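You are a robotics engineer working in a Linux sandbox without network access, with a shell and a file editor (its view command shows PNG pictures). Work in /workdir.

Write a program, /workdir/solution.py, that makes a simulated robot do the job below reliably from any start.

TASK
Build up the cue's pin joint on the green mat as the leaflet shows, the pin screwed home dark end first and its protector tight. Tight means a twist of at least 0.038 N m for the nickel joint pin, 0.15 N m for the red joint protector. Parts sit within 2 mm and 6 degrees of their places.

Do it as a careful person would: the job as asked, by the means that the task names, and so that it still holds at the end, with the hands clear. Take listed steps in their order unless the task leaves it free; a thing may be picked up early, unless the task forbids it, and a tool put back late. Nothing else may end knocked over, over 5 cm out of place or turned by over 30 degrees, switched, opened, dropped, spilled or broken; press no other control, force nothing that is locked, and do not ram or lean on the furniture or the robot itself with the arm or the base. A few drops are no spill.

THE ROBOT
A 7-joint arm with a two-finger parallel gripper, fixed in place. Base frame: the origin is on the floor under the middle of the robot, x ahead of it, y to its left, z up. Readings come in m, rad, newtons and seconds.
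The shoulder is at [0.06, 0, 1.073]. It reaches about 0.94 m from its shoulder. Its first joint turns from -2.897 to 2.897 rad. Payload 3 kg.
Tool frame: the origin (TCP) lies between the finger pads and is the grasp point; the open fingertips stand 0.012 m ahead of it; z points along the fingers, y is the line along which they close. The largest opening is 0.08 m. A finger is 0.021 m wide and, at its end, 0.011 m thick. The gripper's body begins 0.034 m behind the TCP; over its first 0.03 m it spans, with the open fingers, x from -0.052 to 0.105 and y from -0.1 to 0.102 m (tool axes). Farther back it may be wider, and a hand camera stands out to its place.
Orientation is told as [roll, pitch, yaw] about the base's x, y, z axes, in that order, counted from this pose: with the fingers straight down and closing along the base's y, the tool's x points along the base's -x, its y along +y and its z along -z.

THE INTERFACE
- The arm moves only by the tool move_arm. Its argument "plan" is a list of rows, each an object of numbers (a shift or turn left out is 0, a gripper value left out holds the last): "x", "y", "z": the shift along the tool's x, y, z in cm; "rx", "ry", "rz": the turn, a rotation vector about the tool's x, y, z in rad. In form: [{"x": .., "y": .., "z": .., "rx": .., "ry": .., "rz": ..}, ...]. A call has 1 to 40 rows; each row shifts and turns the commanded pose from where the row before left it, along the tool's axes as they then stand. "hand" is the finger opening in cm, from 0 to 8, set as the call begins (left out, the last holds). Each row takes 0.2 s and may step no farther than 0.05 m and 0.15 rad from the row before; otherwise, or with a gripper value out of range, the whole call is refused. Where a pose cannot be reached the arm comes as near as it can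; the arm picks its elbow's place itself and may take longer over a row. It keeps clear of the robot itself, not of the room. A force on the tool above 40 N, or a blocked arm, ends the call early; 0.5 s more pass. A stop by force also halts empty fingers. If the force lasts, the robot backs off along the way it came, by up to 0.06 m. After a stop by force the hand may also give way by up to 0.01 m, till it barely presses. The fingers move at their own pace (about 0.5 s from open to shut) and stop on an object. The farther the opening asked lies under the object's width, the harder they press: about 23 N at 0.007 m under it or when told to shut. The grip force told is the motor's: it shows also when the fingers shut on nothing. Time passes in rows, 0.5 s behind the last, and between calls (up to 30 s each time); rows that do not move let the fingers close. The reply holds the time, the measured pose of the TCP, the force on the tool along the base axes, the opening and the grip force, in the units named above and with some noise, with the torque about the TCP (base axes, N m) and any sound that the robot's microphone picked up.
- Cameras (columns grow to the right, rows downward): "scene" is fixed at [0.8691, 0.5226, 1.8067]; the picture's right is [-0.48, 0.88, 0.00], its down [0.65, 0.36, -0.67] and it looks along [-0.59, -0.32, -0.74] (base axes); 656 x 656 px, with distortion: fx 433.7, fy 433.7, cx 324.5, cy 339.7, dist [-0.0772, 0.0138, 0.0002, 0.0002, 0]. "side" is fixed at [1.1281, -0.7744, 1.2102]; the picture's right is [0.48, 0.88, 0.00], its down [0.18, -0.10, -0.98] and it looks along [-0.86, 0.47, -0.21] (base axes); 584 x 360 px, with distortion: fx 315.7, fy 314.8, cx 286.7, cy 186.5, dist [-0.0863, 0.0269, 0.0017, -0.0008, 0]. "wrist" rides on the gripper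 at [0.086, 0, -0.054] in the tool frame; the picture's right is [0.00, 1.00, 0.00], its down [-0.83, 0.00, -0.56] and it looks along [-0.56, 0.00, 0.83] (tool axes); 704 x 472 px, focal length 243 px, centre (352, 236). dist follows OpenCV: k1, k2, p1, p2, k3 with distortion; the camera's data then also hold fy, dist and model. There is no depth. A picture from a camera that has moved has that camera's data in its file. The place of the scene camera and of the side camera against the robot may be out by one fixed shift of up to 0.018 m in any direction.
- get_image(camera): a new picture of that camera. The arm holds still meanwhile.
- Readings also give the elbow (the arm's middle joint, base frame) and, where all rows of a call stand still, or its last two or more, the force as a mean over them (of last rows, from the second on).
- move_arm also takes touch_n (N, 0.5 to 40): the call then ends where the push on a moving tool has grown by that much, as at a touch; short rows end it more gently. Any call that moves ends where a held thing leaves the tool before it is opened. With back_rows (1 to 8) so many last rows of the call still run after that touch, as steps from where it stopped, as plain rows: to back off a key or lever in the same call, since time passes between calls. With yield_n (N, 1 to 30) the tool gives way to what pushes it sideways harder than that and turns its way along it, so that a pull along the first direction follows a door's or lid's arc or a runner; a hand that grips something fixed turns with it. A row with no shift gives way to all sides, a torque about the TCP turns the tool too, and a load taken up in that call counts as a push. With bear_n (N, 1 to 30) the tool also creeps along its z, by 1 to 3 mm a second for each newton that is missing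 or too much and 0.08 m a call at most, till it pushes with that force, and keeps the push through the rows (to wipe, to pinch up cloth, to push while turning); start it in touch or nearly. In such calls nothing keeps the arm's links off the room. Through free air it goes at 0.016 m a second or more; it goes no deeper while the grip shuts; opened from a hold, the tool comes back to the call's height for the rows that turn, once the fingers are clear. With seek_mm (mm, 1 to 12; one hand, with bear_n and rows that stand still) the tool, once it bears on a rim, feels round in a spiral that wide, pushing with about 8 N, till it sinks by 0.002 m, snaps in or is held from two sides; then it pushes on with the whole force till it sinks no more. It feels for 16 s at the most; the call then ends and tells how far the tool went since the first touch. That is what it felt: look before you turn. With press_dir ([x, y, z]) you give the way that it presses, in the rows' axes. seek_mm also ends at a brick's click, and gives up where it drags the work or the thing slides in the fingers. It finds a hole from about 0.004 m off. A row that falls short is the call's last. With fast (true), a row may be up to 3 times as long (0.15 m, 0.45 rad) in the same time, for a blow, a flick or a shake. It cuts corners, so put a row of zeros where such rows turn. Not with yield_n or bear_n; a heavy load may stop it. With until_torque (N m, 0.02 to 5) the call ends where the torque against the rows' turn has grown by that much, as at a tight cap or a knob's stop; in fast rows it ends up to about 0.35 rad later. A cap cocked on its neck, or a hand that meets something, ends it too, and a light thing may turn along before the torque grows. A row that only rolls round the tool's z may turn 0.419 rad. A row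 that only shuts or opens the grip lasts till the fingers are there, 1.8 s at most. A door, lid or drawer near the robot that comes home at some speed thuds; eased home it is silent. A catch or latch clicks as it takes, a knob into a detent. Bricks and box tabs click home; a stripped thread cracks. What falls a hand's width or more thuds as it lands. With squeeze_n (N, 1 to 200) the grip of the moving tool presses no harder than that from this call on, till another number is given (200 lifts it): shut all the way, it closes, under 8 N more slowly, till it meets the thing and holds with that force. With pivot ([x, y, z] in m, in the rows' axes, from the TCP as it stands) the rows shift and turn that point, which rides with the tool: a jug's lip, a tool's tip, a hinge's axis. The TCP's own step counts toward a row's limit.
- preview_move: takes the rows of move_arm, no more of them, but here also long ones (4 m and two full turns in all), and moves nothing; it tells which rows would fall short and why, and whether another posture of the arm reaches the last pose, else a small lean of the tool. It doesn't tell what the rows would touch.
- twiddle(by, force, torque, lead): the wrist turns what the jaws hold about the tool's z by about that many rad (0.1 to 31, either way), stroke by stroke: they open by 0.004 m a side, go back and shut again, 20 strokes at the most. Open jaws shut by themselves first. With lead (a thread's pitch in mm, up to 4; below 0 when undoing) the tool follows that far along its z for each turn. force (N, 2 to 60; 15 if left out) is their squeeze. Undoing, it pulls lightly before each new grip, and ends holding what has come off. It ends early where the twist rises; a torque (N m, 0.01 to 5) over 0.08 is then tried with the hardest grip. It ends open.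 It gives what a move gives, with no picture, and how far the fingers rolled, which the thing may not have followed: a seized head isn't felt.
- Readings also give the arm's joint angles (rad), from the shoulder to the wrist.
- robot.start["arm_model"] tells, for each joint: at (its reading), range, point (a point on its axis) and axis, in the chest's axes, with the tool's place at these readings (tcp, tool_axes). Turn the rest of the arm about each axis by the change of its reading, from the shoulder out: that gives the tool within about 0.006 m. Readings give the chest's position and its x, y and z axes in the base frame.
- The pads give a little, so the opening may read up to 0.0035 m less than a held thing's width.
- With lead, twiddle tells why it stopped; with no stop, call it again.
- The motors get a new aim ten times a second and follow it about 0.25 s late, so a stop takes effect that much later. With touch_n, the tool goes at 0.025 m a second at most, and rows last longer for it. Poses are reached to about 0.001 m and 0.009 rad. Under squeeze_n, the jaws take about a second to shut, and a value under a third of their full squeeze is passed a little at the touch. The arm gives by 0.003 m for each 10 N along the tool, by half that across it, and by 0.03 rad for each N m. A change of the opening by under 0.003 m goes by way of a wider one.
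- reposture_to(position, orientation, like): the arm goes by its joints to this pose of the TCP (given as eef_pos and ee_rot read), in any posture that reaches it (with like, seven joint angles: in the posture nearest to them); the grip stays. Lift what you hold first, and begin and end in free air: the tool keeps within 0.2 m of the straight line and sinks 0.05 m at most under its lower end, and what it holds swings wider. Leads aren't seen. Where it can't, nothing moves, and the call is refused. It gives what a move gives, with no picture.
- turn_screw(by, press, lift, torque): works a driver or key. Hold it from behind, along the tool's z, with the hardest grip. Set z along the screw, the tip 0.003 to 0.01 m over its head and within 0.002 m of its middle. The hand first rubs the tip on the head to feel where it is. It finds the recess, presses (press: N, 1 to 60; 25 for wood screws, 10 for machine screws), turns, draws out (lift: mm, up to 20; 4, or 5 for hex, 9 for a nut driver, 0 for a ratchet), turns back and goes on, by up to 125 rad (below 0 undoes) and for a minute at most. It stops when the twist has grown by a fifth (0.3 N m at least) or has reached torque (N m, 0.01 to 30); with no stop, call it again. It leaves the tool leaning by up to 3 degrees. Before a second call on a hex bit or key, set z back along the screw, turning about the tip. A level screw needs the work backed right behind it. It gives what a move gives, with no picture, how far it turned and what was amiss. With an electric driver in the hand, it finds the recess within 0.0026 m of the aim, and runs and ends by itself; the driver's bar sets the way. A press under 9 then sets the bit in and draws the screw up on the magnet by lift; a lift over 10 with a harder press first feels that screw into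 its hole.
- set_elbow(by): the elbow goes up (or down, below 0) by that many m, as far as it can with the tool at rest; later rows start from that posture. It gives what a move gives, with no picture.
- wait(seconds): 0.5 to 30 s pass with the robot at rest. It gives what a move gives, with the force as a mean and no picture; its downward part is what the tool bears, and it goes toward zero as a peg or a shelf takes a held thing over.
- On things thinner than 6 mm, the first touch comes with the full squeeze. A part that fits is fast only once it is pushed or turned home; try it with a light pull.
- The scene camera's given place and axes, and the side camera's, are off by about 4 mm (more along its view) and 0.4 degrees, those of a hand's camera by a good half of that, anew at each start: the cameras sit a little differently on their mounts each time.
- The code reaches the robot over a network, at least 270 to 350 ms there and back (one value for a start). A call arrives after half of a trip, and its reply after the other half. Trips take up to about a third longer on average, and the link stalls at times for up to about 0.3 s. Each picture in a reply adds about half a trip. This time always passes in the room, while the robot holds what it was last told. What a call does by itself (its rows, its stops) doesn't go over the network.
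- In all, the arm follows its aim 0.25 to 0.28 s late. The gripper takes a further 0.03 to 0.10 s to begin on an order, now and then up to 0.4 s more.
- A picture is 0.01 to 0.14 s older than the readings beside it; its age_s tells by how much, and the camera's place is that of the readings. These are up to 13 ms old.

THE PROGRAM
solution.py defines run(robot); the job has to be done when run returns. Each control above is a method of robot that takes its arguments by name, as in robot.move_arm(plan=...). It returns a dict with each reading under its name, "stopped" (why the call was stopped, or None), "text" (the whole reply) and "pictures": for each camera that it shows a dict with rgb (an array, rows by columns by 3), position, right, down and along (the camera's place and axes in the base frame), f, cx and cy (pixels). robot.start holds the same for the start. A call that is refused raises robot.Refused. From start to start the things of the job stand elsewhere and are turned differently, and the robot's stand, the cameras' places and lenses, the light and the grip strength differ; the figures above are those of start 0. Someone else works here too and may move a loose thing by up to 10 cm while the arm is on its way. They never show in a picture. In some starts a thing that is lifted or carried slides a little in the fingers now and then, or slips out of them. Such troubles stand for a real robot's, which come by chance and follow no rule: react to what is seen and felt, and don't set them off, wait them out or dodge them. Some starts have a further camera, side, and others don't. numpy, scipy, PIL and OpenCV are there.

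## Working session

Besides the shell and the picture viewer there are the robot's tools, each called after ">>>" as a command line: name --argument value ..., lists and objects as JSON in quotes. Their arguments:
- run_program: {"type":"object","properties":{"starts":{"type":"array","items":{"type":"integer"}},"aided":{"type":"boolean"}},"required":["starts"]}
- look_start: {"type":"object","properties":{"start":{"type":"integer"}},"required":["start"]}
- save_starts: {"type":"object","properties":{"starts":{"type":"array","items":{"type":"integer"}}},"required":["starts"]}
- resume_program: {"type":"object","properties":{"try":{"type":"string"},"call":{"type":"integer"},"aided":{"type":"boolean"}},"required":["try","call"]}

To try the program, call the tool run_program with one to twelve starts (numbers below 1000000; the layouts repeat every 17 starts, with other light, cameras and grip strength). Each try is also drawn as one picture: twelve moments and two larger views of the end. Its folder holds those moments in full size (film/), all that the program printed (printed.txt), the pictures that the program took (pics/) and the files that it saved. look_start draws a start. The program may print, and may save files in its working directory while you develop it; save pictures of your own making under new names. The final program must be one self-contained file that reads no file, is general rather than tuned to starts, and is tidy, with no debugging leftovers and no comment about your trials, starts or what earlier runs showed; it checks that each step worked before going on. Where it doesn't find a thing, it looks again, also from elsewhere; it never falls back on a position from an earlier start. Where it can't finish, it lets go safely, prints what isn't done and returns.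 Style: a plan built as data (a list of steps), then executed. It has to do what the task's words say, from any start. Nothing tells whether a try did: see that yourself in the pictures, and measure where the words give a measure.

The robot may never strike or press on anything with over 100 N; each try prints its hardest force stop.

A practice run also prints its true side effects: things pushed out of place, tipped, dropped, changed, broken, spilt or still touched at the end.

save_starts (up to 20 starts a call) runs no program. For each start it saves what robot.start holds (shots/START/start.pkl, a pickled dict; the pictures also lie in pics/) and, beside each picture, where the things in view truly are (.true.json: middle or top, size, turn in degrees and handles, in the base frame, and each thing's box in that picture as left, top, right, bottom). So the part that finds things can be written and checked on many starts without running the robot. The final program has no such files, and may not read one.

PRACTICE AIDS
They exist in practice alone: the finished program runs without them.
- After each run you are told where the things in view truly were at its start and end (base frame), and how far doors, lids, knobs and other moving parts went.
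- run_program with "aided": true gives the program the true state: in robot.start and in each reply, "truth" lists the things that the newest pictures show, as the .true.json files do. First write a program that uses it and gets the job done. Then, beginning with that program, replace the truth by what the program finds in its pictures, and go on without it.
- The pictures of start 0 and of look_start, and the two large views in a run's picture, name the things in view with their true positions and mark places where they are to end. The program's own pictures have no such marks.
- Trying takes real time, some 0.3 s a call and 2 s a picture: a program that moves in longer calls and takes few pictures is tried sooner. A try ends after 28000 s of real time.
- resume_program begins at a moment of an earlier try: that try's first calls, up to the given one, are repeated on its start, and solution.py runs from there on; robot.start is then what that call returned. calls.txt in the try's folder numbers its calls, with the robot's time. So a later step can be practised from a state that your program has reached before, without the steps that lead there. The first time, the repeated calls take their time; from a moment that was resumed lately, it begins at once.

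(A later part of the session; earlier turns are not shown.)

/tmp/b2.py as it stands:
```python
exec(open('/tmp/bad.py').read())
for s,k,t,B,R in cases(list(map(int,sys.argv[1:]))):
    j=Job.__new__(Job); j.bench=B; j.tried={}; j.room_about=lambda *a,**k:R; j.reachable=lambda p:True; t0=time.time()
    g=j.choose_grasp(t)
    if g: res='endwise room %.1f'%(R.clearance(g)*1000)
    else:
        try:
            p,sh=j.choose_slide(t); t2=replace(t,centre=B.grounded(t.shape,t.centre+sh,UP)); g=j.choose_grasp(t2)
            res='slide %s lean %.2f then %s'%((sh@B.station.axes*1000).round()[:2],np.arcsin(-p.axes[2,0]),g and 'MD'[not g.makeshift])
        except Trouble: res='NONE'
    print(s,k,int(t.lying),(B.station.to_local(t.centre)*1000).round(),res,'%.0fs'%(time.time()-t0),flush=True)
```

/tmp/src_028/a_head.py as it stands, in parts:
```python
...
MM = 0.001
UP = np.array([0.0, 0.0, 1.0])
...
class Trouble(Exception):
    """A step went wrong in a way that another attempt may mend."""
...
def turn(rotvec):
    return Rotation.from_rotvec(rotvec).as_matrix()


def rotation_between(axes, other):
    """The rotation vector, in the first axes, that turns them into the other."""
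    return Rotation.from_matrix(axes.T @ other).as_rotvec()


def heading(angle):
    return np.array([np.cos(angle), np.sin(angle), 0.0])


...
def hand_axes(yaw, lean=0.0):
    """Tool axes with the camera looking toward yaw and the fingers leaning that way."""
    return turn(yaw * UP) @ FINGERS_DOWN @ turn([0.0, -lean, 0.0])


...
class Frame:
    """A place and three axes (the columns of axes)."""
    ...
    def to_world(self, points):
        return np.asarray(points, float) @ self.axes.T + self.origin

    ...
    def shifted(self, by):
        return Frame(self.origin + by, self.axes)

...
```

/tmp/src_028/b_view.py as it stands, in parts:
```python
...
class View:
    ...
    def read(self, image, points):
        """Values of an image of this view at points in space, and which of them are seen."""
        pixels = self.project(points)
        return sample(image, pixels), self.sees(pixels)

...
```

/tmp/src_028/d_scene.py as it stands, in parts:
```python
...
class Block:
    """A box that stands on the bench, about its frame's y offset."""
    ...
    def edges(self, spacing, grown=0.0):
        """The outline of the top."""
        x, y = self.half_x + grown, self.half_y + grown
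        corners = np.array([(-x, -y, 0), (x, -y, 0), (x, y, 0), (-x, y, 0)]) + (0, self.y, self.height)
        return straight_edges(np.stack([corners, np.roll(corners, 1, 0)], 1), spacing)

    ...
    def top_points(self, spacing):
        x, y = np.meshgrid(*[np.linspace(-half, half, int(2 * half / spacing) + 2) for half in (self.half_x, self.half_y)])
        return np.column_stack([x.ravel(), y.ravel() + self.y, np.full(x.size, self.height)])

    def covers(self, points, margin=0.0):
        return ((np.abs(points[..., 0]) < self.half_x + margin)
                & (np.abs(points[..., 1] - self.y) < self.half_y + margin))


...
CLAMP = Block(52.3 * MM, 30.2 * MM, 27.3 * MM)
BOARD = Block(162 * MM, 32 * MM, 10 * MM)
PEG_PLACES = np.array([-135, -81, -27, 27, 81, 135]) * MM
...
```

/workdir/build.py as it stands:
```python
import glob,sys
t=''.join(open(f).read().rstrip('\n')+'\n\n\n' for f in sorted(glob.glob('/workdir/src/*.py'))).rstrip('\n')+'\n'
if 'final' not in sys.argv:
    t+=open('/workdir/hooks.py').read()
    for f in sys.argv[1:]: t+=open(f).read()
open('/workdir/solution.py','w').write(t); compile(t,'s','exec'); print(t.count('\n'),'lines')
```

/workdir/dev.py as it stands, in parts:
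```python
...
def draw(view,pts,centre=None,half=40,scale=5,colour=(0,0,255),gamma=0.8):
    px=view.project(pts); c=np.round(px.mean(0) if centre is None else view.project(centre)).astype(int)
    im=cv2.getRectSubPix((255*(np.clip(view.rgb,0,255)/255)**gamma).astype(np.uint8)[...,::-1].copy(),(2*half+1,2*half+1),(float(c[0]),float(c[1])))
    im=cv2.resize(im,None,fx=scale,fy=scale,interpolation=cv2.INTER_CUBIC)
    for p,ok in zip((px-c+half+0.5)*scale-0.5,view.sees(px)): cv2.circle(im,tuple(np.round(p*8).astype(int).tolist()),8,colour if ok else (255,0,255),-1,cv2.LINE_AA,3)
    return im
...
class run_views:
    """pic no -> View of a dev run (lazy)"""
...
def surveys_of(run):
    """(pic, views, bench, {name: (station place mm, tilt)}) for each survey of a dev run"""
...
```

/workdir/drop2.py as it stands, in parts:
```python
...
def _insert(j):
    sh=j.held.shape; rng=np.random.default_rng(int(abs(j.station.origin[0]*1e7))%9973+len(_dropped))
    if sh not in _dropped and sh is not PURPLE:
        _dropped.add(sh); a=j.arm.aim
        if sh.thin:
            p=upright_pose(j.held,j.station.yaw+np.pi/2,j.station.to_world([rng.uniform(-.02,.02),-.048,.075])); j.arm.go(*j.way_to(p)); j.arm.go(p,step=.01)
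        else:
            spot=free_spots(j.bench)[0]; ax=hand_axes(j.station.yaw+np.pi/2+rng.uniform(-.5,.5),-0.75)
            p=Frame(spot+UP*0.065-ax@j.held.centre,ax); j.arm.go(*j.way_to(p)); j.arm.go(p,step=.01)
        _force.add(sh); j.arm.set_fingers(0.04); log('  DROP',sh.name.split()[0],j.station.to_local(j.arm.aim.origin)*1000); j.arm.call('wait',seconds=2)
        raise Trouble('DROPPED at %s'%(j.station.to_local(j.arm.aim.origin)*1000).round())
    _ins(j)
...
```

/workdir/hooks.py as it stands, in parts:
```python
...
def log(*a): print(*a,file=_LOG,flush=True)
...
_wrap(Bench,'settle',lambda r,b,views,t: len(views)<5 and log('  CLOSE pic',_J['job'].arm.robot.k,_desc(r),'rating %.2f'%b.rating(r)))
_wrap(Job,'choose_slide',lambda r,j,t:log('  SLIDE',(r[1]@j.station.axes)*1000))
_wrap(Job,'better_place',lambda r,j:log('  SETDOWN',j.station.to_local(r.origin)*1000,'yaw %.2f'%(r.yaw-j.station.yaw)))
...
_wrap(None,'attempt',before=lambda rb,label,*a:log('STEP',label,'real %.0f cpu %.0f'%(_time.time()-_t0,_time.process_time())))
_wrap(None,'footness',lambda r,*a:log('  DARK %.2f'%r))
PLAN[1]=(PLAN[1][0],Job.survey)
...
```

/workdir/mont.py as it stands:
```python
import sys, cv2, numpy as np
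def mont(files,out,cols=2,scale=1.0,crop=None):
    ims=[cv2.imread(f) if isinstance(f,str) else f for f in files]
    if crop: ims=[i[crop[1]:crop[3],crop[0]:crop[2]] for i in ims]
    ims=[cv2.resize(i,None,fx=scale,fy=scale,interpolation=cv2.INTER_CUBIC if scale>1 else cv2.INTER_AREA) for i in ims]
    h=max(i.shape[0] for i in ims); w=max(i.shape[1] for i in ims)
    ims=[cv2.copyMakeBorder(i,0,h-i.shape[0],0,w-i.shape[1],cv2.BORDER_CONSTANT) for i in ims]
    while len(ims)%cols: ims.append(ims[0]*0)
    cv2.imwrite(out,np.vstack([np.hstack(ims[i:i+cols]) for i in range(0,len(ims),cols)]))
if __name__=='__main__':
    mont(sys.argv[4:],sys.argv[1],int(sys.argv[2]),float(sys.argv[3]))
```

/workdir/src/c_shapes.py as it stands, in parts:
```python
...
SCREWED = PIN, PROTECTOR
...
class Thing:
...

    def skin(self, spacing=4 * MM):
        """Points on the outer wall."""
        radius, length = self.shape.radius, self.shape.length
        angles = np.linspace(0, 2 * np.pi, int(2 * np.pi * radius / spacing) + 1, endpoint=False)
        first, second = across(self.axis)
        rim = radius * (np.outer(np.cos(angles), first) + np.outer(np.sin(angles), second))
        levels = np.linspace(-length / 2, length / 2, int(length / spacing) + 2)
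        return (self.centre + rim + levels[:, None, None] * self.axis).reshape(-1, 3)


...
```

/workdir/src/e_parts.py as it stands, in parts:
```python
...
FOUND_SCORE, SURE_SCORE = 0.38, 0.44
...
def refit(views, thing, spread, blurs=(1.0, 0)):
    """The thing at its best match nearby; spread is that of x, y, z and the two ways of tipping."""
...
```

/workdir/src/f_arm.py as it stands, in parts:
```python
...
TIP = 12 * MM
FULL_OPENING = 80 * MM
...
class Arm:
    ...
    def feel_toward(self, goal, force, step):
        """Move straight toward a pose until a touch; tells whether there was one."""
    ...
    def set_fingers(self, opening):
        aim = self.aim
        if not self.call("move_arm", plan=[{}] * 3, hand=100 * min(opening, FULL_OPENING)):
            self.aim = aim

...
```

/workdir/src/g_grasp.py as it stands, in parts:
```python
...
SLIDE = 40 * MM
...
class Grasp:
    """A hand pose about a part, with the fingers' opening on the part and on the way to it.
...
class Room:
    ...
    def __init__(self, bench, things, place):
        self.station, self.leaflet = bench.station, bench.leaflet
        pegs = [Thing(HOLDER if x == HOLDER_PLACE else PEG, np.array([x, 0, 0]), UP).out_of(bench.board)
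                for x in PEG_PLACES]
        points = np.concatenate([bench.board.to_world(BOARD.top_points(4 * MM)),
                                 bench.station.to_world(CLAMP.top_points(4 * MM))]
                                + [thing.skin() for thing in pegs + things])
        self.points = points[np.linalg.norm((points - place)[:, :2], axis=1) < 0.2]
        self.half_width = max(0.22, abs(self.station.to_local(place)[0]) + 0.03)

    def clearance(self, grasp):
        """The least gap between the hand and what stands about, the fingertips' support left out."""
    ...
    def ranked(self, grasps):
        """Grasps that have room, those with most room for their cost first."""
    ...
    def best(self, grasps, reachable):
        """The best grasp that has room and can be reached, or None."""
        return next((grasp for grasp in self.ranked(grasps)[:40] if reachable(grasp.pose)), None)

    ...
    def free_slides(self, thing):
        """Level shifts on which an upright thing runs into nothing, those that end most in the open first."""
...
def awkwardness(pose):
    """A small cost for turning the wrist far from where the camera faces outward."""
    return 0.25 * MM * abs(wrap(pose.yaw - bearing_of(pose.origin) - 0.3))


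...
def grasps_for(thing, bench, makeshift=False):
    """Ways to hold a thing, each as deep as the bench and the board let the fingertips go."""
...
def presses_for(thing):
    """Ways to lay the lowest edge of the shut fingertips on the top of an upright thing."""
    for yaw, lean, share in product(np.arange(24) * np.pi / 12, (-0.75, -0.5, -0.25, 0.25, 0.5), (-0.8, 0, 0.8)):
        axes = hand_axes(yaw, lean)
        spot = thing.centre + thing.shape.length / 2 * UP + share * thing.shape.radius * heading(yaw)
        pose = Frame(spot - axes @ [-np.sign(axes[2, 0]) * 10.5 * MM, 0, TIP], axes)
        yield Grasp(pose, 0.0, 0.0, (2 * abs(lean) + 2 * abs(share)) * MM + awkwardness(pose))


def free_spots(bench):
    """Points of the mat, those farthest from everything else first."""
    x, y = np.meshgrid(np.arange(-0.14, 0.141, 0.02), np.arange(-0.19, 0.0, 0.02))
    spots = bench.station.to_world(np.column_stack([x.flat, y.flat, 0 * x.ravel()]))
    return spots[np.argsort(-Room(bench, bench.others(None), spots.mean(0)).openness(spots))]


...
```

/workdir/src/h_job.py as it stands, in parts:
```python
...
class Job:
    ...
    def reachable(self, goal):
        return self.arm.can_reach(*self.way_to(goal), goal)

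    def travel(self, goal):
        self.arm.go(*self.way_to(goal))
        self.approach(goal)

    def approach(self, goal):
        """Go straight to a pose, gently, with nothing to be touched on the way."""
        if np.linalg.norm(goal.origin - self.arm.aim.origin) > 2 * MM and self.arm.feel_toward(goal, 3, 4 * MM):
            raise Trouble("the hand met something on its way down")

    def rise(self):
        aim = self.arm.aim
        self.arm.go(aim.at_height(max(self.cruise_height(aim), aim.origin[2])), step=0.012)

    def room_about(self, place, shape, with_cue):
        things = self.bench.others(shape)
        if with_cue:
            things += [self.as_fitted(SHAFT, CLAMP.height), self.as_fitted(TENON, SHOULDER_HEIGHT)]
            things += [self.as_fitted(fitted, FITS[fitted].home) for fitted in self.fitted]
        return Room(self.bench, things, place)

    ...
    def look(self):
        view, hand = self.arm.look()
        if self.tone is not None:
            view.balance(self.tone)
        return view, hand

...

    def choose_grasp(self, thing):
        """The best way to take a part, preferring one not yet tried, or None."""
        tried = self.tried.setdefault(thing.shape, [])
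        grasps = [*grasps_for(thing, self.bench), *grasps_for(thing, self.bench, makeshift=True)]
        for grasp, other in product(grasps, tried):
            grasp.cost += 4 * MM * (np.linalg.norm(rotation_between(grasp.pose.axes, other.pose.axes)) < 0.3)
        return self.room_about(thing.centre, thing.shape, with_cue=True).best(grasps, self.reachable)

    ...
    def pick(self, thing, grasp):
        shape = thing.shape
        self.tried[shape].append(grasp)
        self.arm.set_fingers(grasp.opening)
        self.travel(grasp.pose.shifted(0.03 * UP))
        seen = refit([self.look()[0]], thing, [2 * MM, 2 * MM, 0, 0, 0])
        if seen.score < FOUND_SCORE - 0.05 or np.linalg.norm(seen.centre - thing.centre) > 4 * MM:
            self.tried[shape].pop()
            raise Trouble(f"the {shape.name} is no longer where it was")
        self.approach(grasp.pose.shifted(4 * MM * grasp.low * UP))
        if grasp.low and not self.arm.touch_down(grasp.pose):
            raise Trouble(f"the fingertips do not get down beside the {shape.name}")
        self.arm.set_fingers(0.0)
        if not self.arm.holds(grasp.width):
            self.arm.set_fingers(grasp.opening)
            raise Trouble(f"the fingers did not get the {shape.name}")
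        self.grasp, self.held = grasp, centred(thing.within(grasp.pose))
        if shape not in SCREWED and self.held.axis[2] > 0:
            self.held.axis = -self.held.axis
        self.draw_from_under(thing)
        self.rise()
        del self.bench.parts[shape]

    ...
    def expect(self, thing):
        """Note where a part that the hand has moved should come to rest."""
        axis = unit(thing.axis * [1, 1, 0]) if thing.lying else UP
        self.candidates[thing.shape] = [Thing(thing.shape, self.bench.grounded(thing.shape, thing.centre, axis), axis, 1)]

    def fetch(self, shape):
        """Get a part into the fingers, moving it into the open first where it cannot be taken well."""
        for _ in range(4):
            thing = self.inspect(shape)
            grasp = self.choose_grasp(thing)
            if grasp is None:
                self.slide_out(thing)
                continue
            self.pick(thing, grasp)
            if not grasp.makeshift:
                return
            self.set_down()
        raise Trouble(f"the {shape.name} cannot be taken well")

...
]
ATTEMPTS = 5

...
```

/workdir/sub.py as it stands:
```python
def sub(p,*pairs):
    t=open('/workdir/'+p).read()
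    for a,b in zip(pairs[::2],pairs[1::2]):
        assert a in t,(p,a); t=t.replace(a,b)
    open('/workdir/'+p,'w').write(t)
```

```bash
cd /workdir && python summ.py 029; for s in 70 77; do echo == $s; awk '/DROP /{f=1} f' runs/029_start$s/log.txt | grep -v "^    #.*mv[0-9]* t" | cut -c1-210 | grep -v "^   [a-z]" | head -42; done
```

```text
029_start70:
  black sc0.75 e0.5 room0.4 dn-1.4 !!DROPPED at [ 15. -43.  87.]
  black AF0.01 @bla[ 13 -46 2]/0 sc0.66 e0.7 lean-14 room0.4 SLIDE [ 28.3 -28.3   0. ] sc0.05 e41.1 !!the black joint ring is not to be seen
  black AF0.02 @bla[ 13 -46 2]/0 sc0.66 e0.7 lean-29 room-0.6 SLIDE [-15.3 -37.    0. ] !!the hand met something on its way down
  black AF0.02 @bla[ 13 -46 2]/0 sc0.77 e0.7 lean-14 room0.3 SLIDE [ 28.3 -28.3   0. ] !!the hand met something on its way down
  black AF0.04 @bla[ 13 -46 2]/0 sc0.75 e0.4 lean-29 room-0.3 SLIDE [-15.3 -37.    0. ] !!the hand met something on its way down !!put on the black joint ring; put on the purple stitch ring; put on the real 551 cpu 109 mb 261
029_start73:
  black sc0.77 e1.6 dn-0.6 !!DROPPED at [  5. -46.  88.]
  black AF0.03 @bla[ 5 -47 2]/0 sc0.78 e0.7 lean14 room1.0 SLIDE [ 28.3 -28.3   0. ] sc0.05 e69.4 !!the black joint ring is not to be seen
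  black AF0.02 @WHERE bla[-37 -74 2]/0 sc0.84 e1.0 dn-1.0 h(-0.6 0.9) s2:-2.2 AT0.46
  purpl sc0.81 e1.0 dn0.6 h(1.2 -2.2) s2:1.8 AT0.44
  brass sc0.91 e0.9 dn-0.1 !!DROPPED at [ -6. -50.  90.]
  brass AF0.04 dark-0.16 dark0.14 dark-0.15 dark0.41 dark-0.06 dark-0.17 dark-0.45 dark-0.21 dark0.01 dark-0.35 dark0.10 dark0.11 dark0.06 dark0.19 dark-0.29 dark-0.30 dark-0.22 dark0.04 dark0.01 dark-0.23 dark0.02 dark-0.19 dark-0.03 dark0.35 dark-0.47 dark-0.20 dark-0.05 dark0.01 dark0.01 dark-0.29 dark0.14 dark0.14 dark-0.04 dark-0.07 dark0.04 dark0.03 @bra[ -5 -49 2]/0 sc0.81 e1.3 lean-43 room0.6 SLIDE [ 28.3 -28.3   0. ] sc0.86 e0.5 dn-0.1 h(-0.5 0.3) s2:-1.1 AT0.28
  cream sc0.83 e0.5 dn0.4 !!the hand did not get to its goal SETDOWN dn0.6
  cream AF0.03 sc0.81 e0.5 dn-0.7 h(-0.6 0.2) s2:-0.2 AT0.49
  pin sc0.58 e1.0 !!DROPPED at [-145.   -7.   73.]
  pin C0.23/-1.9 dark-0.28 dark-0.15 dark0.04 dark0.05 dark-0.20 dark0.10 dark-0.20 dark0.18 dark-0.04 dark0.15 dark0.12 dark0.03 dark1.62 dark0.15 dark0.72 dark-0.08 dark-0.10 dark0.07 dark-0.39 dark-0.35 dark0.07 dark1.33 dark0.02 dark1.13 dark0.24 dark1.28 dark0.16 dark1.27 dark1.26 dark0.21 dark1.28 dark0.17 dark0.10 dark1.27 dark0.16 dark1.27 dark1.26 dark0.18 dark1.37 dark0.16 @WHERE nic[-149 6 5]/90 dark1.09 dark-0.03 dark1.13 dark-0.10 sc0.65 tilt90/90 e0.8 dark1.19 dark-0.05 MK lean-11 dark-0.05 dark1.17 dn-0.5 SETDOWN dn-1.2 dark0.09 dark0.98 dark0.01 dark0.92 sc0.62 tilt90/90 e0.5 dark0.05 dark1.07 lean16 room3.3 dark-0.04 dark1.00 dn0.0 h(-1.9 -2.3) m(-4.9 1.0) m(0.6 0.8) s2:-2.9 C0.53/8.1 scr C0.50/-2.4 tig C0.52/-0.8
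  prote sc0.78 e1.8 lean9 !!the hand did not get to its goal SETDOWN dn-0.5
  prote C0.18/-0.9 sc0.81 e1.7 h(0.9 -1.5) s2:-0.6 C0.78/6.6 scr C0.78/-2.1 tig C0.77/-2.7 DONE real 1562 cpu 124 mb 261
029_start77:
  black sc0.65 e0.9 dn0.6 !!DROPPED at [-18. -46.  88.]
  black AF0.02 @WHERE bla[-18 -49 3]/0 sc0.64 e1.0 lean14 SLIDE [ 15.3 -37.    0. ] sc0.06 e38.1 !!the black joint ring is not to be seen
  black AF0.02 @WHERE bla[-17 -50 3]/0 sc0.59 e1.6 room-0.7 !!the black joint ring is no longer where it was
  black AF0.02 @WHERE bla[-17 -50 3]/0 sc0.71 e1.0 room0.6 !!the black joint ring is no longer where it was
  black AF0.02 @WHERE bla[-17 -50 3]/0 sc0.69 e1.0 room0.3 !!the black joint ring is no longer where it was !!put on the black joint ring; put on the purple stitch ring; put on the real 537 cpu 108 mb 262
029_start79:
  black sc0.77 e0.9 dn0.5 !!DROPPED at [ -5. -49.  87.]
  black AF0.03 @bla[ -8 -49 3]/0 sc0.76 e0.8 lean-29 SLIDE [-15.3 -37.    0. ] sc0.77 e0.5 dn-0.3 h(-2.9 1.6) s2:0.3 AT0.38
  purpl sc0.73 e0.7 dn0.2 h(-2.8 1.6) m(-2.0 0.4) s2:1.7 AT0.39
  brass sc0.82 e0.6 !!the brass joint ring is no longer where it was
  brass @bra[ 73 -219 3]/0 sc0.87 e1.2 dn-1.0 !!DROPPED at [-14. -47.  88.]
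  brass AF0.04 @WHERE bra[-13 -51 3]/0 sc0.83 e1.4 lean-14 SLIDE [-28.3 -28.3   0. ] !!the hand met something on its way down
  brass AF0.05 @WHERE bra[-13 -51 3]/0 sc0.84 e1.3 lean-9 room0.5 !!the brass joint ring is no longer where it was
  brass AF0.05 @WHERE bra[-13 -51 3]/0 sc0.83 e1.5 lean-9 room0.5 !!the brass joint ring is no longer where it was !!put on the brass joint ring; put on the cream collar; put in the pin,  real 768 cpu 111 mb 260
== 70
  DROP black [ 15.  -44.1  87.3]
    #44 wait seconds=2 t119 p 404.7 609.5 826.7 r 0.01 -0.01 1.57 F -0.1 0.3 0.0 M 0.00 w 40.2 g 0 
!! put on the black joint ring: DROPPED at [ 15. -43.  87.]
STEP let go real 162 cpu 28
    #45 mv3 hand=4.02 t121 p 404.7 609.5 826.7 r 0.01 -0.01 1.57 F -0.3 -0.1 -0.3 M -0.03 w 40.2 g 0 
STEP put on the black joint ring real 165 cpu 28
  ARRIVED pic 16 False 0.01
    #49 mv3 hand=8 t127 p 387.0 626.9 874.5 r -0.00 0.00 1.50 F 0.1 0.0 0.1 M 0.03 w 80.1 g 0 
SURVEY pic 21 station [389.6 652.9 739.7] cue [389.9 652.1 740.2] board [   0.1 -150.4   -0. ] mount [ 85.1  -0.4 -54. ]
  WHERE bla[ 13 -46   2]/0
  CLOSE pic 23 black [402.7 606.4 741.7] tilt 0 sc 0.66 err [-0.3 -0.6 -0.3] ttilt 0 rating 0.66
  POSE [403.9 605.2 757.9]  yaw -1.84 lean -14 w 0 low 0 cost 2.6 room 0.4
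  SLIDE [ 28.3 -28.3   0. ]
    #65 mv3 hand=0 t176 p 389.4 583.5 875.1 r 0.00 -0.00 1.05 F 0.2 0.0 -0.2 M -0.01 w 0.0 g 31 
    #69 mv4 bear_n=3 t192 p 405.2 603.8 762.0 r 0.00 0.25 -0.78 F -0.9 -1.6 2.8 M 0.00 w 0.0 g 30 
    #70 mv20 bear_n=3 t196 p 432.7 574.5 755.5 r -0.00 0.25 -0.79 F 0.1 -2.0 0.8 M -0.03 w 0.0 g 30 
    #72 mv3 hand=8 t202 p 432.3 575.7 879.2 r -0.00 0.25 -0.79 F 0.0 -0.3 -0.1 M -0.02 w 80.0 g 0 
  CLOSE pic 25 black [430.9 576.8 741.7] tilt 0 sc 0.05 err [ 27.9 -30.2  -0.3] ttilt 0 rating 0.05
!! put on the black joint ring: the black joint ring is not to be seen
STEP let go real 268 cpu 46
    #77 mv3 hand=8 t212 p 416.5 559.6 874.5 r -0.01 0.00 1.00 F 0.2 0.0 -0.1 M -0.03 w 80.0 g 0 
STEP put on the black joint ring real 272 cpu 46
  ARRIVED pic 26 False 0.02
    #81 mv3 hand=8 t219 p 388.6 627.3 874.3 r 0.00 0.00 1.51 F 0.3 0.1 0.1 M 0.05 w 80.0 g 0 
SURVEY pic 31 station [389.6 652.9 739.7] cue [389.9 652.1 740.2] board [   0.5 -151.    -0. ] mount [ 85.1  -0.4 -54. ]
  WHERE bla[ 13 -46   2]/0
  CLOSE pic 33 black [402.4 607.1 741.7] tilt 0 sc 0.66 err [-0.6  0.1 -0.3] ttilt 0 rating 0.66
  NOPOSE
  POSE [399.4 608.8 759.2]  yaw -1.59 lean -29 w 0 low 0 cost 1.5 room -0.6
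  SLIDE [-15.3 -37.    0. ]
    #97 mv3 hand=0 t279 p 414.2 626.9 875.1 r 0.00 0.00 -2.13 F -0.0 0.1 0.2 M 0.00 w 0.0 g 30 
!! put on the black joint ring: the hand met something on its way down
STEP let go real 375 cpu 69
    #101 mv3 hand=1 t298 p 395.4 604.8 775.9 r -0.01 0.50 -0.52 F -7.2 -15.4 5.1 M 0.12 w 8.1 g 0 
STEP put on the black joint ring real 378 cpu 69
  ARRIVED pic 34 False 0.02
    #105 mv3 hand=8 t310 p 386.2 630.7 886.9 r -0.00 0.01 1.50 F -0.1 -0.0 0.0 M -0.03 w 80.1 g 0 
SURVEY pic 39 station [389.6 652.9 739.7] cue [389.9 652.1 740.2] board [  -0.  -150.4   -0. ] mount [ 85.1  -0.4 -54. ]
  WHERE bla[ 13 -46   2]/0
  CLOSE pic 41 black [402.5 606.7 741.7] tilt 0 sc 0.77 err [-0.5 -0.3 -0.3] ttilt 0 rating 0.77
  NOPOSE
  POSE [403.8 605.5 757.9]  yaw -1.84 lean -14 w 0 low 0 cost 2.6 room 0.3
== 77
  DROP black [-18.1 -47.5  87.4]
    #44 wait seconds=2 t120 p 271.6 707.2 826.9 r 0.00 -0.00 1.57 F -0.0 -0.0 0.0 M 0.00 w 40.3 g 0 
!! put on the black joint ring: DROPPED at [-18. -46.  88.]
STEP let go real 159 cpu 27
    #45 mv3 hand=4.03 t121 p 271.6 707.2 826.9 r 0.00 -0.00 1.57 F 0.1 -0.1 0.1 M 0.00 w 40.3 g 0 
STEP put on the black joint ring real 161 cpu 27
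  ARRIVED pic 16 False 0.02
    #49 mv3 hand=8 t127 p 288.0 723.7 877.9 r 0.00 -0.00 1.68 F -0.2 0.1 -0.0 M 0.05 w 79.7 g 0 
SURVEY pic 21 station [289.5 753.3 739.1] cue [289.5 752.4 739.6] board [  19.7 -162.7   -0. ] mount [ 85.6  -2.3 -51.9]
  WHERE bla[-18 -49   3]/0
  CLOSE pic 23 black [272.4 703.9 741.1] tilt 0 sc 0.64 err [ 0.4 -0.1 -0.9] ttilt 0 rating 0.64
  POSE [272.8 702.2 757.3]  yaw 0.56 lean 14 w 0 low 0 cost 2.2 room 4.4
  SLIDE [ 15.3 -37.    0. ]
    #65 mv3 hand=0 t177 p 262.8 681.2 876.6 r -0.00 0.00 1.28 F 0.1 0.1 0.1 M -0.01 w 0.2 g 22 
    #69 mv4 bear_n=3 t192 p 272.3 701.5 756.9 r -0.00 -0.25 1.84 F -0.6 -0.9 3.2 M -0.01 w 0.2 g 21 
    #70 mv20 bear_n=3 t197 p 289.0 665.0 752.7 r -0.00 -0.25 1.84 F -1.8 2.1 3.9 M -0.03 w 0.2 g 22 
    #72 mv3 hand=8 t202 p 288.5 662.9 877.5 r -0.00 -0.25 1.84 F -0.1 0.1 -0.1 M -0.01 w 79.5 g 0 
  CLOSE pic 25 black [290.8 669.3 741.1] tilt 0 sc 0.06 err [ 17.8 -33.7  -0.9] ttilt 0 rating 0.06
!! put on the black joint ring: the black joint ring is not to be seen
STEP let go real 267 cpu 45
    #77 mv3 hand=7.95 t216 p 278.0 645.4 878.4 r -0.00 0.00 1.24 F -0.1 0.3 0.1 M 0.01 w 79.5 g 0 
STEP put on the black joint ring real 269 cpu 45
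  ARRIVED pic 26 False 0.02
    #81 mv3 hand=8 t222 p 289.6 722.1 876.7 r 0.00 0.00 1.67 F 0.2 -0.2 -0.0 M -0.01 w 79.5 g 0 
SURVEY pic 31 station [289.5 753.3 739.1] cue [289.5 752.4 739.6] board [  19.1 -162.4   -0. ] mount [ 85.6  -2.3 -51.9]
  WHERE bla[-17 -50   3]/0
  CLOSE pic 33 black [272.3 704.1 741.1] tilt 0 sc 0.59 err [-0.7  1.1 -0.9] ttilt 0 rating 0.59
  POSE [273.2 696.9 751.5]  yaw 3.57 lean 0 w 36 low 1 cost 6.8 room -0.7
    #97 mv3 hand=3.64 t281 p 284.6 724.9 879.7 r 0.00 -0.00 -1.91 F 0.1 -0.0 -0.1 M 0.00 w 36.6 g 0 
  ONE pic 34 black [271.3 702.6 741.1] tilt 0 sc 0.28 err [-1.7 -0.4 -0.9] ttilt 0 moved [-0.9 -1.5  0. ]
!! put on the black joint ring: the black joint ring is no longer where it was
STEP let go real 362 cpu 68
    #101 mv3 hand=3.66 t292 p 272.9 698.3 782.1 r 0.00 -0.00 -1.44 F -0.0 0.1 0.1 M 0.01 w 36.6 g 0 
STEP put on the black joint ring real 365 cpu 68
  ARRIVED pic 35 False 0.02
    #105 mv3 hand=8 t304 p 288.3 725.1 877.8 r 0.00 -0.00 1.68 F 0.2 0.0 0.1 M -0.01 w 79.4 g 0 
SURVEY pic 40 station [289.5 753.3 739.1] cue [289.5 752.4 739.6] board [  19.  -162.8   -0. ] mount [ 85.6  -2.3 -51.9]
  WHERE bla[-17 -50   3]/0
  CLOSE pic 42 black [273.4 703.3 741.1] tilt 0 sc 0.71 err [ 0.4  0.3 -0.9] ttilt 0 rating 0.71
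  POSE [274.4 696.2 751.5]  yaw 3.57 lean 0 w 36 low 1 cost 6.8 room 0.6
    #121 mv3 hand=3.64 t359 p 296.3 709.8 878.7 r 0.00 -0.00 -2.81 F -0.1 -0.1 0.1 M -0.02 w 36.8 g 0 
  ONE pic 43 black [272.5 701.9 741.1] tilt 0 sc 0.28 err [-0.5 -1.1 -0.9] ttilt 0 moved [-0.9 -1.4  0. ]
```

```bash
cd /workdir && sed -i "s/_wrap(None,'footness',lambda r,\*a:log('  DARK %.2f'%r))/_wrap(None,'foot_first',lambda r,v,t:t.lying and t.shape in SCREWED and [log('  DARK %.2f'%footness(v,r,w*r.axis)) for w in (-1,1)])/" hooks.py; awk '/DROP brass/{f=1} f' runs/029_start79/log.txt | grep -v "^   [a-z]" | cut -c1-200 | sed -n 18,42p; awk '/DROP black/{f=1} f' runs/029_start73/log.txt | grep -A12 POSE | head -14| cut -c1-200; cat > /tmp/cv.py <<'EOF'
exec(open('/workdir/dev.py').read())
V=run_views('runs/029_start79'); S=list(surveys_of('runs/029_start79')); views,B=S[0][1](); st=B.station
pts=st.to_world(np.concatenate([CLAMP.edges(4*MM)[0],CLAMP.edges(4*MM)[0]*[1,1,0]]))
ims=[draw(V[k],pts,st.to_world([0,-.01,.025]),half=85,scale=3,gamma=.7) for k in (4,6,8,9,10,11)]
cv2.imwrite('v/clamp.png',np.vstack([np.hstack(ims[:3]),np.hstack(ims[3:])]))
EOF
python /tmp/cv.py
```

```text
    #195 mv24 t522 p 236.9 677.9 874.1 r -0.00 0.01 1.94 F -0.1 -0.1 -0.1 M 0.01 w 80.1 g 0 
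    #197 mv19 t527 p 250.4 715.1 874.2 r -0.00 0.00 -2.74 F -0.1 0.0 -0.1 M -0.02 w 80.1 g 0 
  CLOSE pic 53 brass [226.  702.1 741.5] tilt 0 sc 0.83 err [-1.  -0.9 -0.5] ttilt 0 rating 0.83
  POSE [226.  709.3 757.7]  yaw 3.37 lean -14 w 0 low 0 cost 1.3 room 5.0
  SLIDE [-28.3 -28.3   0. ]
    #200 mv3 hand=0 t532 p 250.4 715.1 874.2 r -0.00 0.00 -2.74 F -0.3 -0.1 0.0 M -0.01 w 0.0 g 23 
    #201 mv18 t537 p 226.9 710.9 880.9 r -0.00 0.25 -1.57 F -0.2 0.1 -0.1 M -0.06 w 0.0 g 23 
    #202 mv30 touch_n=3 t543 p 225.8 710.3 777.7 r -0.00 0.25 -1.57 F -0.2 0.0 2.0 M 0.01 w 0.0 g 23 stopped in row 28: TOUCH
!! put on the brass joint ring: the hand met something on its way down
STEP let go real 612 cpu 78
    #203 mv3 hand=1 t545 p 227.6 710.9 776.1 r -0.00 0.25 -1.57 F -0.1 0.1 0.2 M 0.00 w 9.9 g 0 
    #204 mv10 t548 p 227.6 710.7 879.1 r -0.00 0.25 -1.57 F 0.0 0.0 -0.8 M -0.02 w 9.9 g 0 
STEP put on the brass joint ring real 615 cpu 78
    #205 mv31 t555 p 247.2 727.7 878.0 r -0.00 -0.00 1.74 F -0.1 -0.4 -0.4 M -0.01 w 9.9 g 0 
  ARRIVED pic 54 False 0.05
    #207 mv3 hand=8 t558 p 247.2 727.6 877.9 r -0.00 -0.00 1.74 F -0.0 0.2 0.0 M -0.01 w 79.3 g 0 
    #208 mv21 t563 p 292.0 708.3 942.6 r 0.00 0.00 -2.61 F -0.2 -0.3 0.3 M -0.01 w 79.3 g 0 
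    #210 mv21 t569 p 316.4 579.4 933.0 r -0.00 0.00 1.82 F 0.1 0.0 0.2 M -0.03 w 79.3 g 0 
    #212 mv7 t571 p 208.5 660.9 931.5 r -0.00 0.00 1.57 F -0.2 -1.0 -0.4 M -0.03 w 79.3 g 0 
    #214 mv7 t574 p 97.1 579.0 929.7 r 0.00 0.00 1.32 F 0.1 0.5 0.2 M 0.02 w 79.3 g 0 
    #216 mv20 t580 p 121.2 712.3 944.7 r -0.00 0.00 -0.43 F 0.1 0.3 -0.1 M -0.02 w 79.3 g 0 
SURVEY pic 59 station [239.9 753.7 739.5] cue [239.6 753.7 739.8] board [   0.2 -150.9   -0. ] mount [ 83.2   2.5 -56.2]
  WHERE bra[-13 -51   3]/0
    #218 mv17 t599 p 210.9 680.9 872.9 r 0.00 -0.00 0.84 F 0.0 0.0 0.3 M 0.04 w 79.3 g 0 
    #220 mv19 t604 p 247.6 686.4 874.1 r -0.00 0.00 2.44 F 0.0 -0.3 -0.2 M 0.00 w 79.3 g 0 
  POSE [396.3 604.2 758.5]  yaw 1.29 lean 14 w 0 low 0 cost 2.3 room 1.0
  SLIDE [ 28.3 -28.3   0. ]
    #65 mv3 hand=0 t178 p 383.4 583.0 874.5 r -0.00 -0.00 1.06 F -0.1 -0.0 0.1 M 0.01 w 0.2 g 34 
    #66 mv18 t183 p 395.0 603.9 879.9 r 0.00 -0.25 2.36 F 0.1 -0.1 0.1 M -0.01 w 0.2 g 34 
    #67 mv30 touch_n=3 t190 p 396.9 605.4 763.1 r 0.00 -0.25 2.36 F -0.1 0.1 -1.1 M -0.01 w 0.2 g 34 
    #68 mv26 touch_n=1.5 t192 p 396.2 603.9 762.0 r 0.00 -0.25 2.36 F 1.1 -0.2 0.1 M 0.02 w 0.2 g 34 stopped in row 6: TOUCH
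    #69 mv4 bear_n=3 t193 p 396.9 603.0 762.8 r -0.00 -0.25 2.36 F -1.2 -1.0 2.6 M 0.04 w 0.2 g 34 
    #70 mv20 bear_n=3 t198 p 423.2 576.1 754.8 r 0.00 -0.25 2.35 F -2.9 0.0 2.9 M -0.01 w 0.2 g 34 
    #71 mv12 t202 p 422.6 578.3 877.2 r -0.00 -0.25 2.36 F 0.7 -0.4 -0.4 M 0.02 w 0.2 g 34 
    #72 mv3 hand=8 t203 p 422.6 578.3 877.2 r -0.00 -0.25 2.36 F -0.1 -0.3 -0.1 M -0.01 w 80.0 g 0 
    #73 mv30 t210 p 403.0 589.9 878.6 r 0.00 -0.00 -0.59 F 0.0 -0.0 0.1 M -0.01 w 80.0 g 0 
    #75 mv19 t216 p 410.8 557.0 872.8 r 0.00 -0.00 1.01 F -0.2 -0.1 0.2 M 0.04 w 80.0 g 0 
  CLOSE pic 25 black [422.4 578.4 742.3] tilt 0 sc 0.05 err [69.4  0.4  0.3] ttilt 0 rating 0.05
--
```

View /workdir/v/clamp.png

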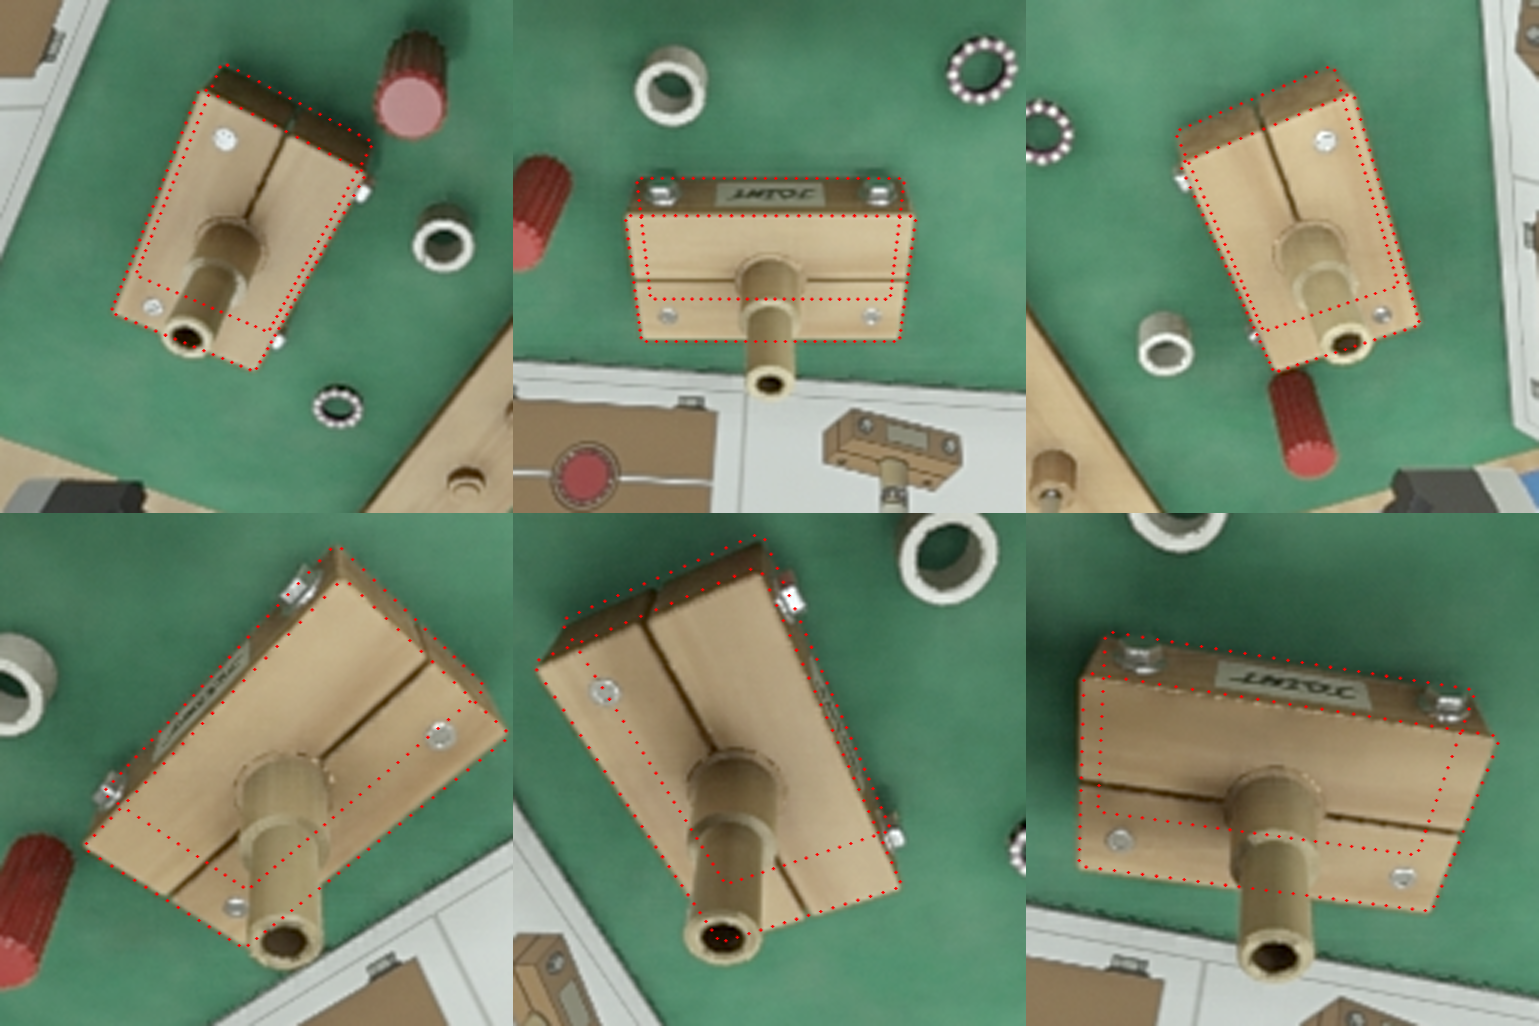

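```bash
cd /workdir && python - <<'EOF'
from sub import sub
sub('src/d_scene.py',
'''    def covers(self, points, margin=0.0):''','''    def skin(self, spacing=4 * MM):
        """Points on the top and the walls."""
        walls = [self.edges(spacing)[0] - drop * UP for drop in np.arange(8 * MM, self.height - 4 * MM, 8 * MM)]
        return np.concatenate([self.top_points(spacing), *walls])

    def covers(self, points, margin=0.0):''',
"BOARD = Block(","CLAMP_BOLTS = np.array(list(product((-44, -40, -36, 36, 40, 44), [-35.5], (10, 18)))) * MM\nBOARD = Block(")
sub('src/g_grasp.py',
'''        points = np.concatenate([bench.board.to_world(BOARD.top_points(4 * MM)),
                                 bench.station.to_world(CLAMP.top_points(4 * MM))]
                                + [thing.skin() for thing in pegs + things])
''','''        points = np.concatenate([bench.board.to_world(BOARD.skin()), bench.station.to_world(CLAMP.skin()),
                                 bench.station.to_world(CLAMP_BOLTS), *(thing.skin() for thing in pegs + things)])
''',
'''    for yaw, lean, share in product(np.arange(24) * np.pi / 12, (-0.75, -0.5, -0.25, 0.25, 0.5), (-0.8, 0, 0.8)):
        axes = hand_axes(yaw, lean)
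        spot = thing.centre + thing.shape.length / 2 * UP + share * thing.shape.radius * heading(yaw)
        pose = Frame(spot - axes @ [-np.sign(axes[2, 0]) * 10.5 * MM, 0, TIP], axes)
        yield Grasp(pose, 0.0, 0.0, (2 * abs(lean) + 2 * abs(share)) * MM + awkwardness(pose))
''','''    offsets = np.array(list(product((-5, 0, 5), (-9, 0, 9), [0]))) * MM
    for yaw, lean, offset in product(np.arange(24) * np.pi / 12, (-0.75, -0.5, -0.25, 0.25, 0.5), offsets):
        axes = hand_axes(yaw, lean)
        spot = thing.centre + thing.shape.length / 2 * UP + turn(yaw * UP) @ offset
        pose = Frame(spot - axes @ [-np.sign(axes[2, 0]) * 10.5 * MM, 0, TIP], axes)
        yield Grasp(pose, 0.0, 0.0, abs(lean) * MM + 0.15 * np.linalg.norm(offset) + awkwardness(pose))
''')
t=open('src/h_job.py').read()
a=t.index("    def choose_grasp("); b=t.index("        self.approach(grasp.pose.shifted(4 * MM * grasp.low")
t=t[:a]+'''    def tried_at(self, thing):
        """The grasps already tried on a part where it now is."""
        return [grasp for grasp in self.tried.setdefault(thing.shape, [])
                if np.linalg.norm(grasp.pose.origin - thing.centre) < 0.025]

    def choose_grasp(self, thing):
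        """The best way to take a part, preferring one not yet tried, or None."""
        grasps = [*grasps_for(thing, self.bench), *grasps_for(thing, self.bench, makeshift=True)]
        for grasp, other in product(grasps, self.tried_at(thing)):
            grasp.cost += 4 * MM * (np.linalg.norm(rotation_between(grasp.pose.axes, other.pose.axes)) < 0.3)
        return self.room_about(thing.centre, thing.shape, with_cue=True).best(grasps, self.reachable)

    def choose_slide(self, thing):
        """A way to lay the shut fingertips on a part, and a shift that takes it into the open."""
        room = self.room_about(thing.centre, thing.shape, with_cue=True)
        for press, shift in product(room.ranked(presses_for(thing))[:40], room.free_slides(thing)):
            room_at_end = room.clearance(replace(press, pose=press.pose.shifted(shift)))
            if room_at_end >= min(room.clearance(press), 3 * MM) and self.reachable(press.pose):
                return press, shift
        raise Trouble(f"the hand has no room at the {thing.shape.name}")

    def slide_out(self, thing):
        """Draw a cornered part over the mat with the fingertips."""
        press, shift = self.choose_slide(thing)
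        self.tried[thing.shape].append(press)
        self.arm.set_fingers(0.0)
        self.travel(press.pose.shifted(6 * MM * UP))
        if not self.arm.feel_toward(press.pose.shifted(-3 * MM * UP), 1.5, 0.35 * MM):
            raise Trouble(f"the {thing.shape.name} is no longer where it was")
        self.arm.press(3, 4)
        self.arm.press(3, 20, shift)
        self.rise()
        self.expect(replace(thing, centre=thing.centre + shift))
        self.arm.set_fingers(FULL_OPENING)

    def pick(self, thing, grasp):
        """Take a part. A last look on the way down may be blocked, so it counts only at the first try there."""
        shape, first_try = thing.shape, not self.tried_at(thing)
        self.tried[shape].append(grasp)
        self.arm.set_fingers(grasp.opening)
        self.travel(grasp.pose.shifted(0.03 * UP))
        if first_try:
            seen = refit([self.look()[0]], thing, [2 * MM, 2 * MM, 0, 0, 0])
            if seen.score < FOUND_SCORE - 0.05 or np.linalg.norm(seen.centre - thing.centre) > 4 * MM:
                raise Trouble(f"the {shape.name} is no longer where it was")
'''+t[b:]
open('src/h_job.py','w').write(t)
sub('src/h_job.py','''            if grasp is None:
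                self.slide_out(thing)
                continue
''','''            slides = not thing.lying and shape not in SCREWED
            if slides and (grasp is None or len(self.tried_at(thing)) == 3):
                self.slide_out(thing)
                continue
            if grasp is None:
                raise Trouble(f"the hand has no room at the {shape.name}")
''',"ATTEMPTS = 5","ATTEMPTS = 7")
sub('/../tmp/b2.py'[1:] if 0 else '../tmp/b2.py',"p,sh=j.choose_slide(t);","assert not t.lying and t.shape not in SCREWED; pr,sh=j.choose_slide(t); p=pr.pose;","except Trouble:","except (Trouble,AssertionError):","lean %.2f then","room %.1f lean %.2f then",",np.arcsin(-p.axes",",R.clearance(pr)*1000,np.arcsin(-p.axes","    j=Job","    if t.lying: continue\n    j=Job")
EOF
bash /tmp/all.sh /tmp/b2.py; sed -i 's/,2\*sh.radius-2\*MM,lambda/,lambda/; s/R.clearance(g.pose,g.opening,2\*sh.radius-2\*MM)/R.clearance(g)/g' /tmp/gr.py; sed -i "s/^        except Trouble: line+=.*/        except Trouble: pass\n        if g is None: line+=' | %s NONE'%k; continue/" /tmp/gr.py; bash /tmp/all.sh /tmp/gr.py
```

```text
2 black 0 [-25.  15.  29.] slide [-40.   0.] room 5.0 lean 0.50 then None 4s
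2 black 0 [ 8. 15. 29.] NONE 4s
2 purple 0 [-72.  15.   3.] slide [-40.   0.] room 4.4 lean 0.50 then D 2s
4 brass 0 [ -3. -12.  29.] NONE 10s
5 red 0 [170. 114.  24.] NONE 1s
6 black 0 [  1. -45.   2.] slide [-28. -28.] room 0.2 lean -0.25 then D 6s
8 cream 0 [31. 54.  8.] slide [40.  0.] room 2.4 lean 0.25 then D 6s
8 red 0 [ 90. 100.  24.] NONE 1s
8 red 0 [120.  82.  24.] NONE 1s
9 cream 0 [43. 44.  8.] NONE 1s
10 brass 0 [ 27. -43.   2.] slide [-28. -28.] room 1.7 lean -0.50 then D 6s
11 black 0 [  0. -43.   2.] slide [-28. -28.] room 1.9 lean 0.50 then D 5s
11 purple 0 [  1. -43.   3.] slide [-28. -28.] room 4.3 lean -0.75 then D 5s
11 red 0 [88. 36. 24.] NONE 3s
12 black 0 [ 17. -90.   2.] slide [-40.   0.] room 5.0 lean -0.25 then D 3s
12 black 0 [ 25. -44.   2.] slide [-28. -28.] room -0.2 lean -0.25 then D 8s
13 black 0 [ 31. -54.   2.] slide [ -0. -40.] room 1.8 lean -0.25 then D 10s
13 purple 0 [  8. -14.  30.] slide [ 28. -28.] room 0.1 lean -0.75 then None 15s
13 brass 0 [-19. -56.   2.] slide [-37. -15.] room 1.2 lean -0.75 then D 8s
13 cream 0 [-25. -43.   8.] slide [-28. -28.] room 4.5 lean -0.75 then D 10s
14 brass 0 [ 10. -45.   2.] slide [-37. -15.] room 3.8 lean -0.50 then D 7s
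15 purple 0 [-11.  61.   3.] NONE 2s
0  | cre c5.0 y-0.0 l-21 w37 x0 z6 p9 | red c5.0 y-0.0 l24 w36 x-0 z5 p-66 2s
1  | bla c1.2 y-0.4 l0 w36 x5 z10 p-0 | bra c5.0 y-0.4 l-21 w37 x0 z9 p6 | cre c5.0 y0.0 l20 w37 x-6 z9 p20 11s
2  | bla c0.5 y0.4 l-0 w36 x4 z10 p-0 3s
3  | bla c5.0 y3.1 l-21 w36 x0 z10 p6 | cre c4.5 y-0.4 l-0 w37 x0 z9 p9 4s
4  | pur c5.0 y1.4 l-39 w37 x1 z7 p6 | bra c0.0 y0.9 l-0 w37 x-2 z10 p-0 | cre* c4.1 y0.2 l-0 w40 x0 z1 p81 9s
5  | bla c5.0 y1.4 l0 w36 x4 z10 p-0 | pur c5.0 y-0.3 l-0 w37 x7 z9 p-0 | red c5.0 y-0.7 l20 w36 x0 z2 p20 2s
6  2s
7  | bla c3.9 y0.0 l-24 w36 x0 z10 p6 3s
8  | bla c2.4 y-0.0 l-0 w36 x0 z10 p-0 | red c5.0 y-0.8 l20 w36 x0 z2 p20 3s
9  3s
10  | bla c0.4 y0.3 l-0 w29 x0 z10 p-0 4s
11  3s
12  3s
13  3s
14  | bra c5.0 y0.0 l28 w37 x-0 z10 p-17 2s
15  | pur c5.0 y-0.0 l-20 w37 x0 z10 p11 | bra c4.8 y1.6 l0 w37 x4 z10 p-0 2s
16  | bra c5.0 y-0.0 l-0 w37 x-5 z10 p0 2s
```

```bash
cd /workdir && python - <<'EOF'
from sub import sub
sub('drop2.py',"""            spot=free_spots(j.bench)[0]; ax=hand_axes(j.station.yaw+np.pi/2+rng.uniform(-.5,.5),-0.75)
            p=Frame(spot+UP*0.065-ax@j.held.centre,ax); j.arm.go""","""            for spot in free_spots(j.bench)[::3]:
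                ax=hand_axes(j.station.yaw+np.pi/2+rng.uniform(-.5,.5),0.75); p=Frame(spot+UP*0.06-ax@j.held.centre,ax)
                if j.room_about(spot,sh,True).best([Grasp(p,.02,.04,0)],j.reachable): break
            j.arm.go""")
sub('hooks.py',"log('  SLIDE',(r[1]@j.station.axes)*1000))","log('  SLIDE',(r[1]@j.station.axes)*1000,'lean %.0f room %.1f'%(np.degrees(np.arcsin(-r[0].pose.axes[2,0])),1000*j.room_about(t.centre,t.shape,True).clearance(r[0]))))")
EOF
python build.py drop2.py
```

```text
1793 lines
```

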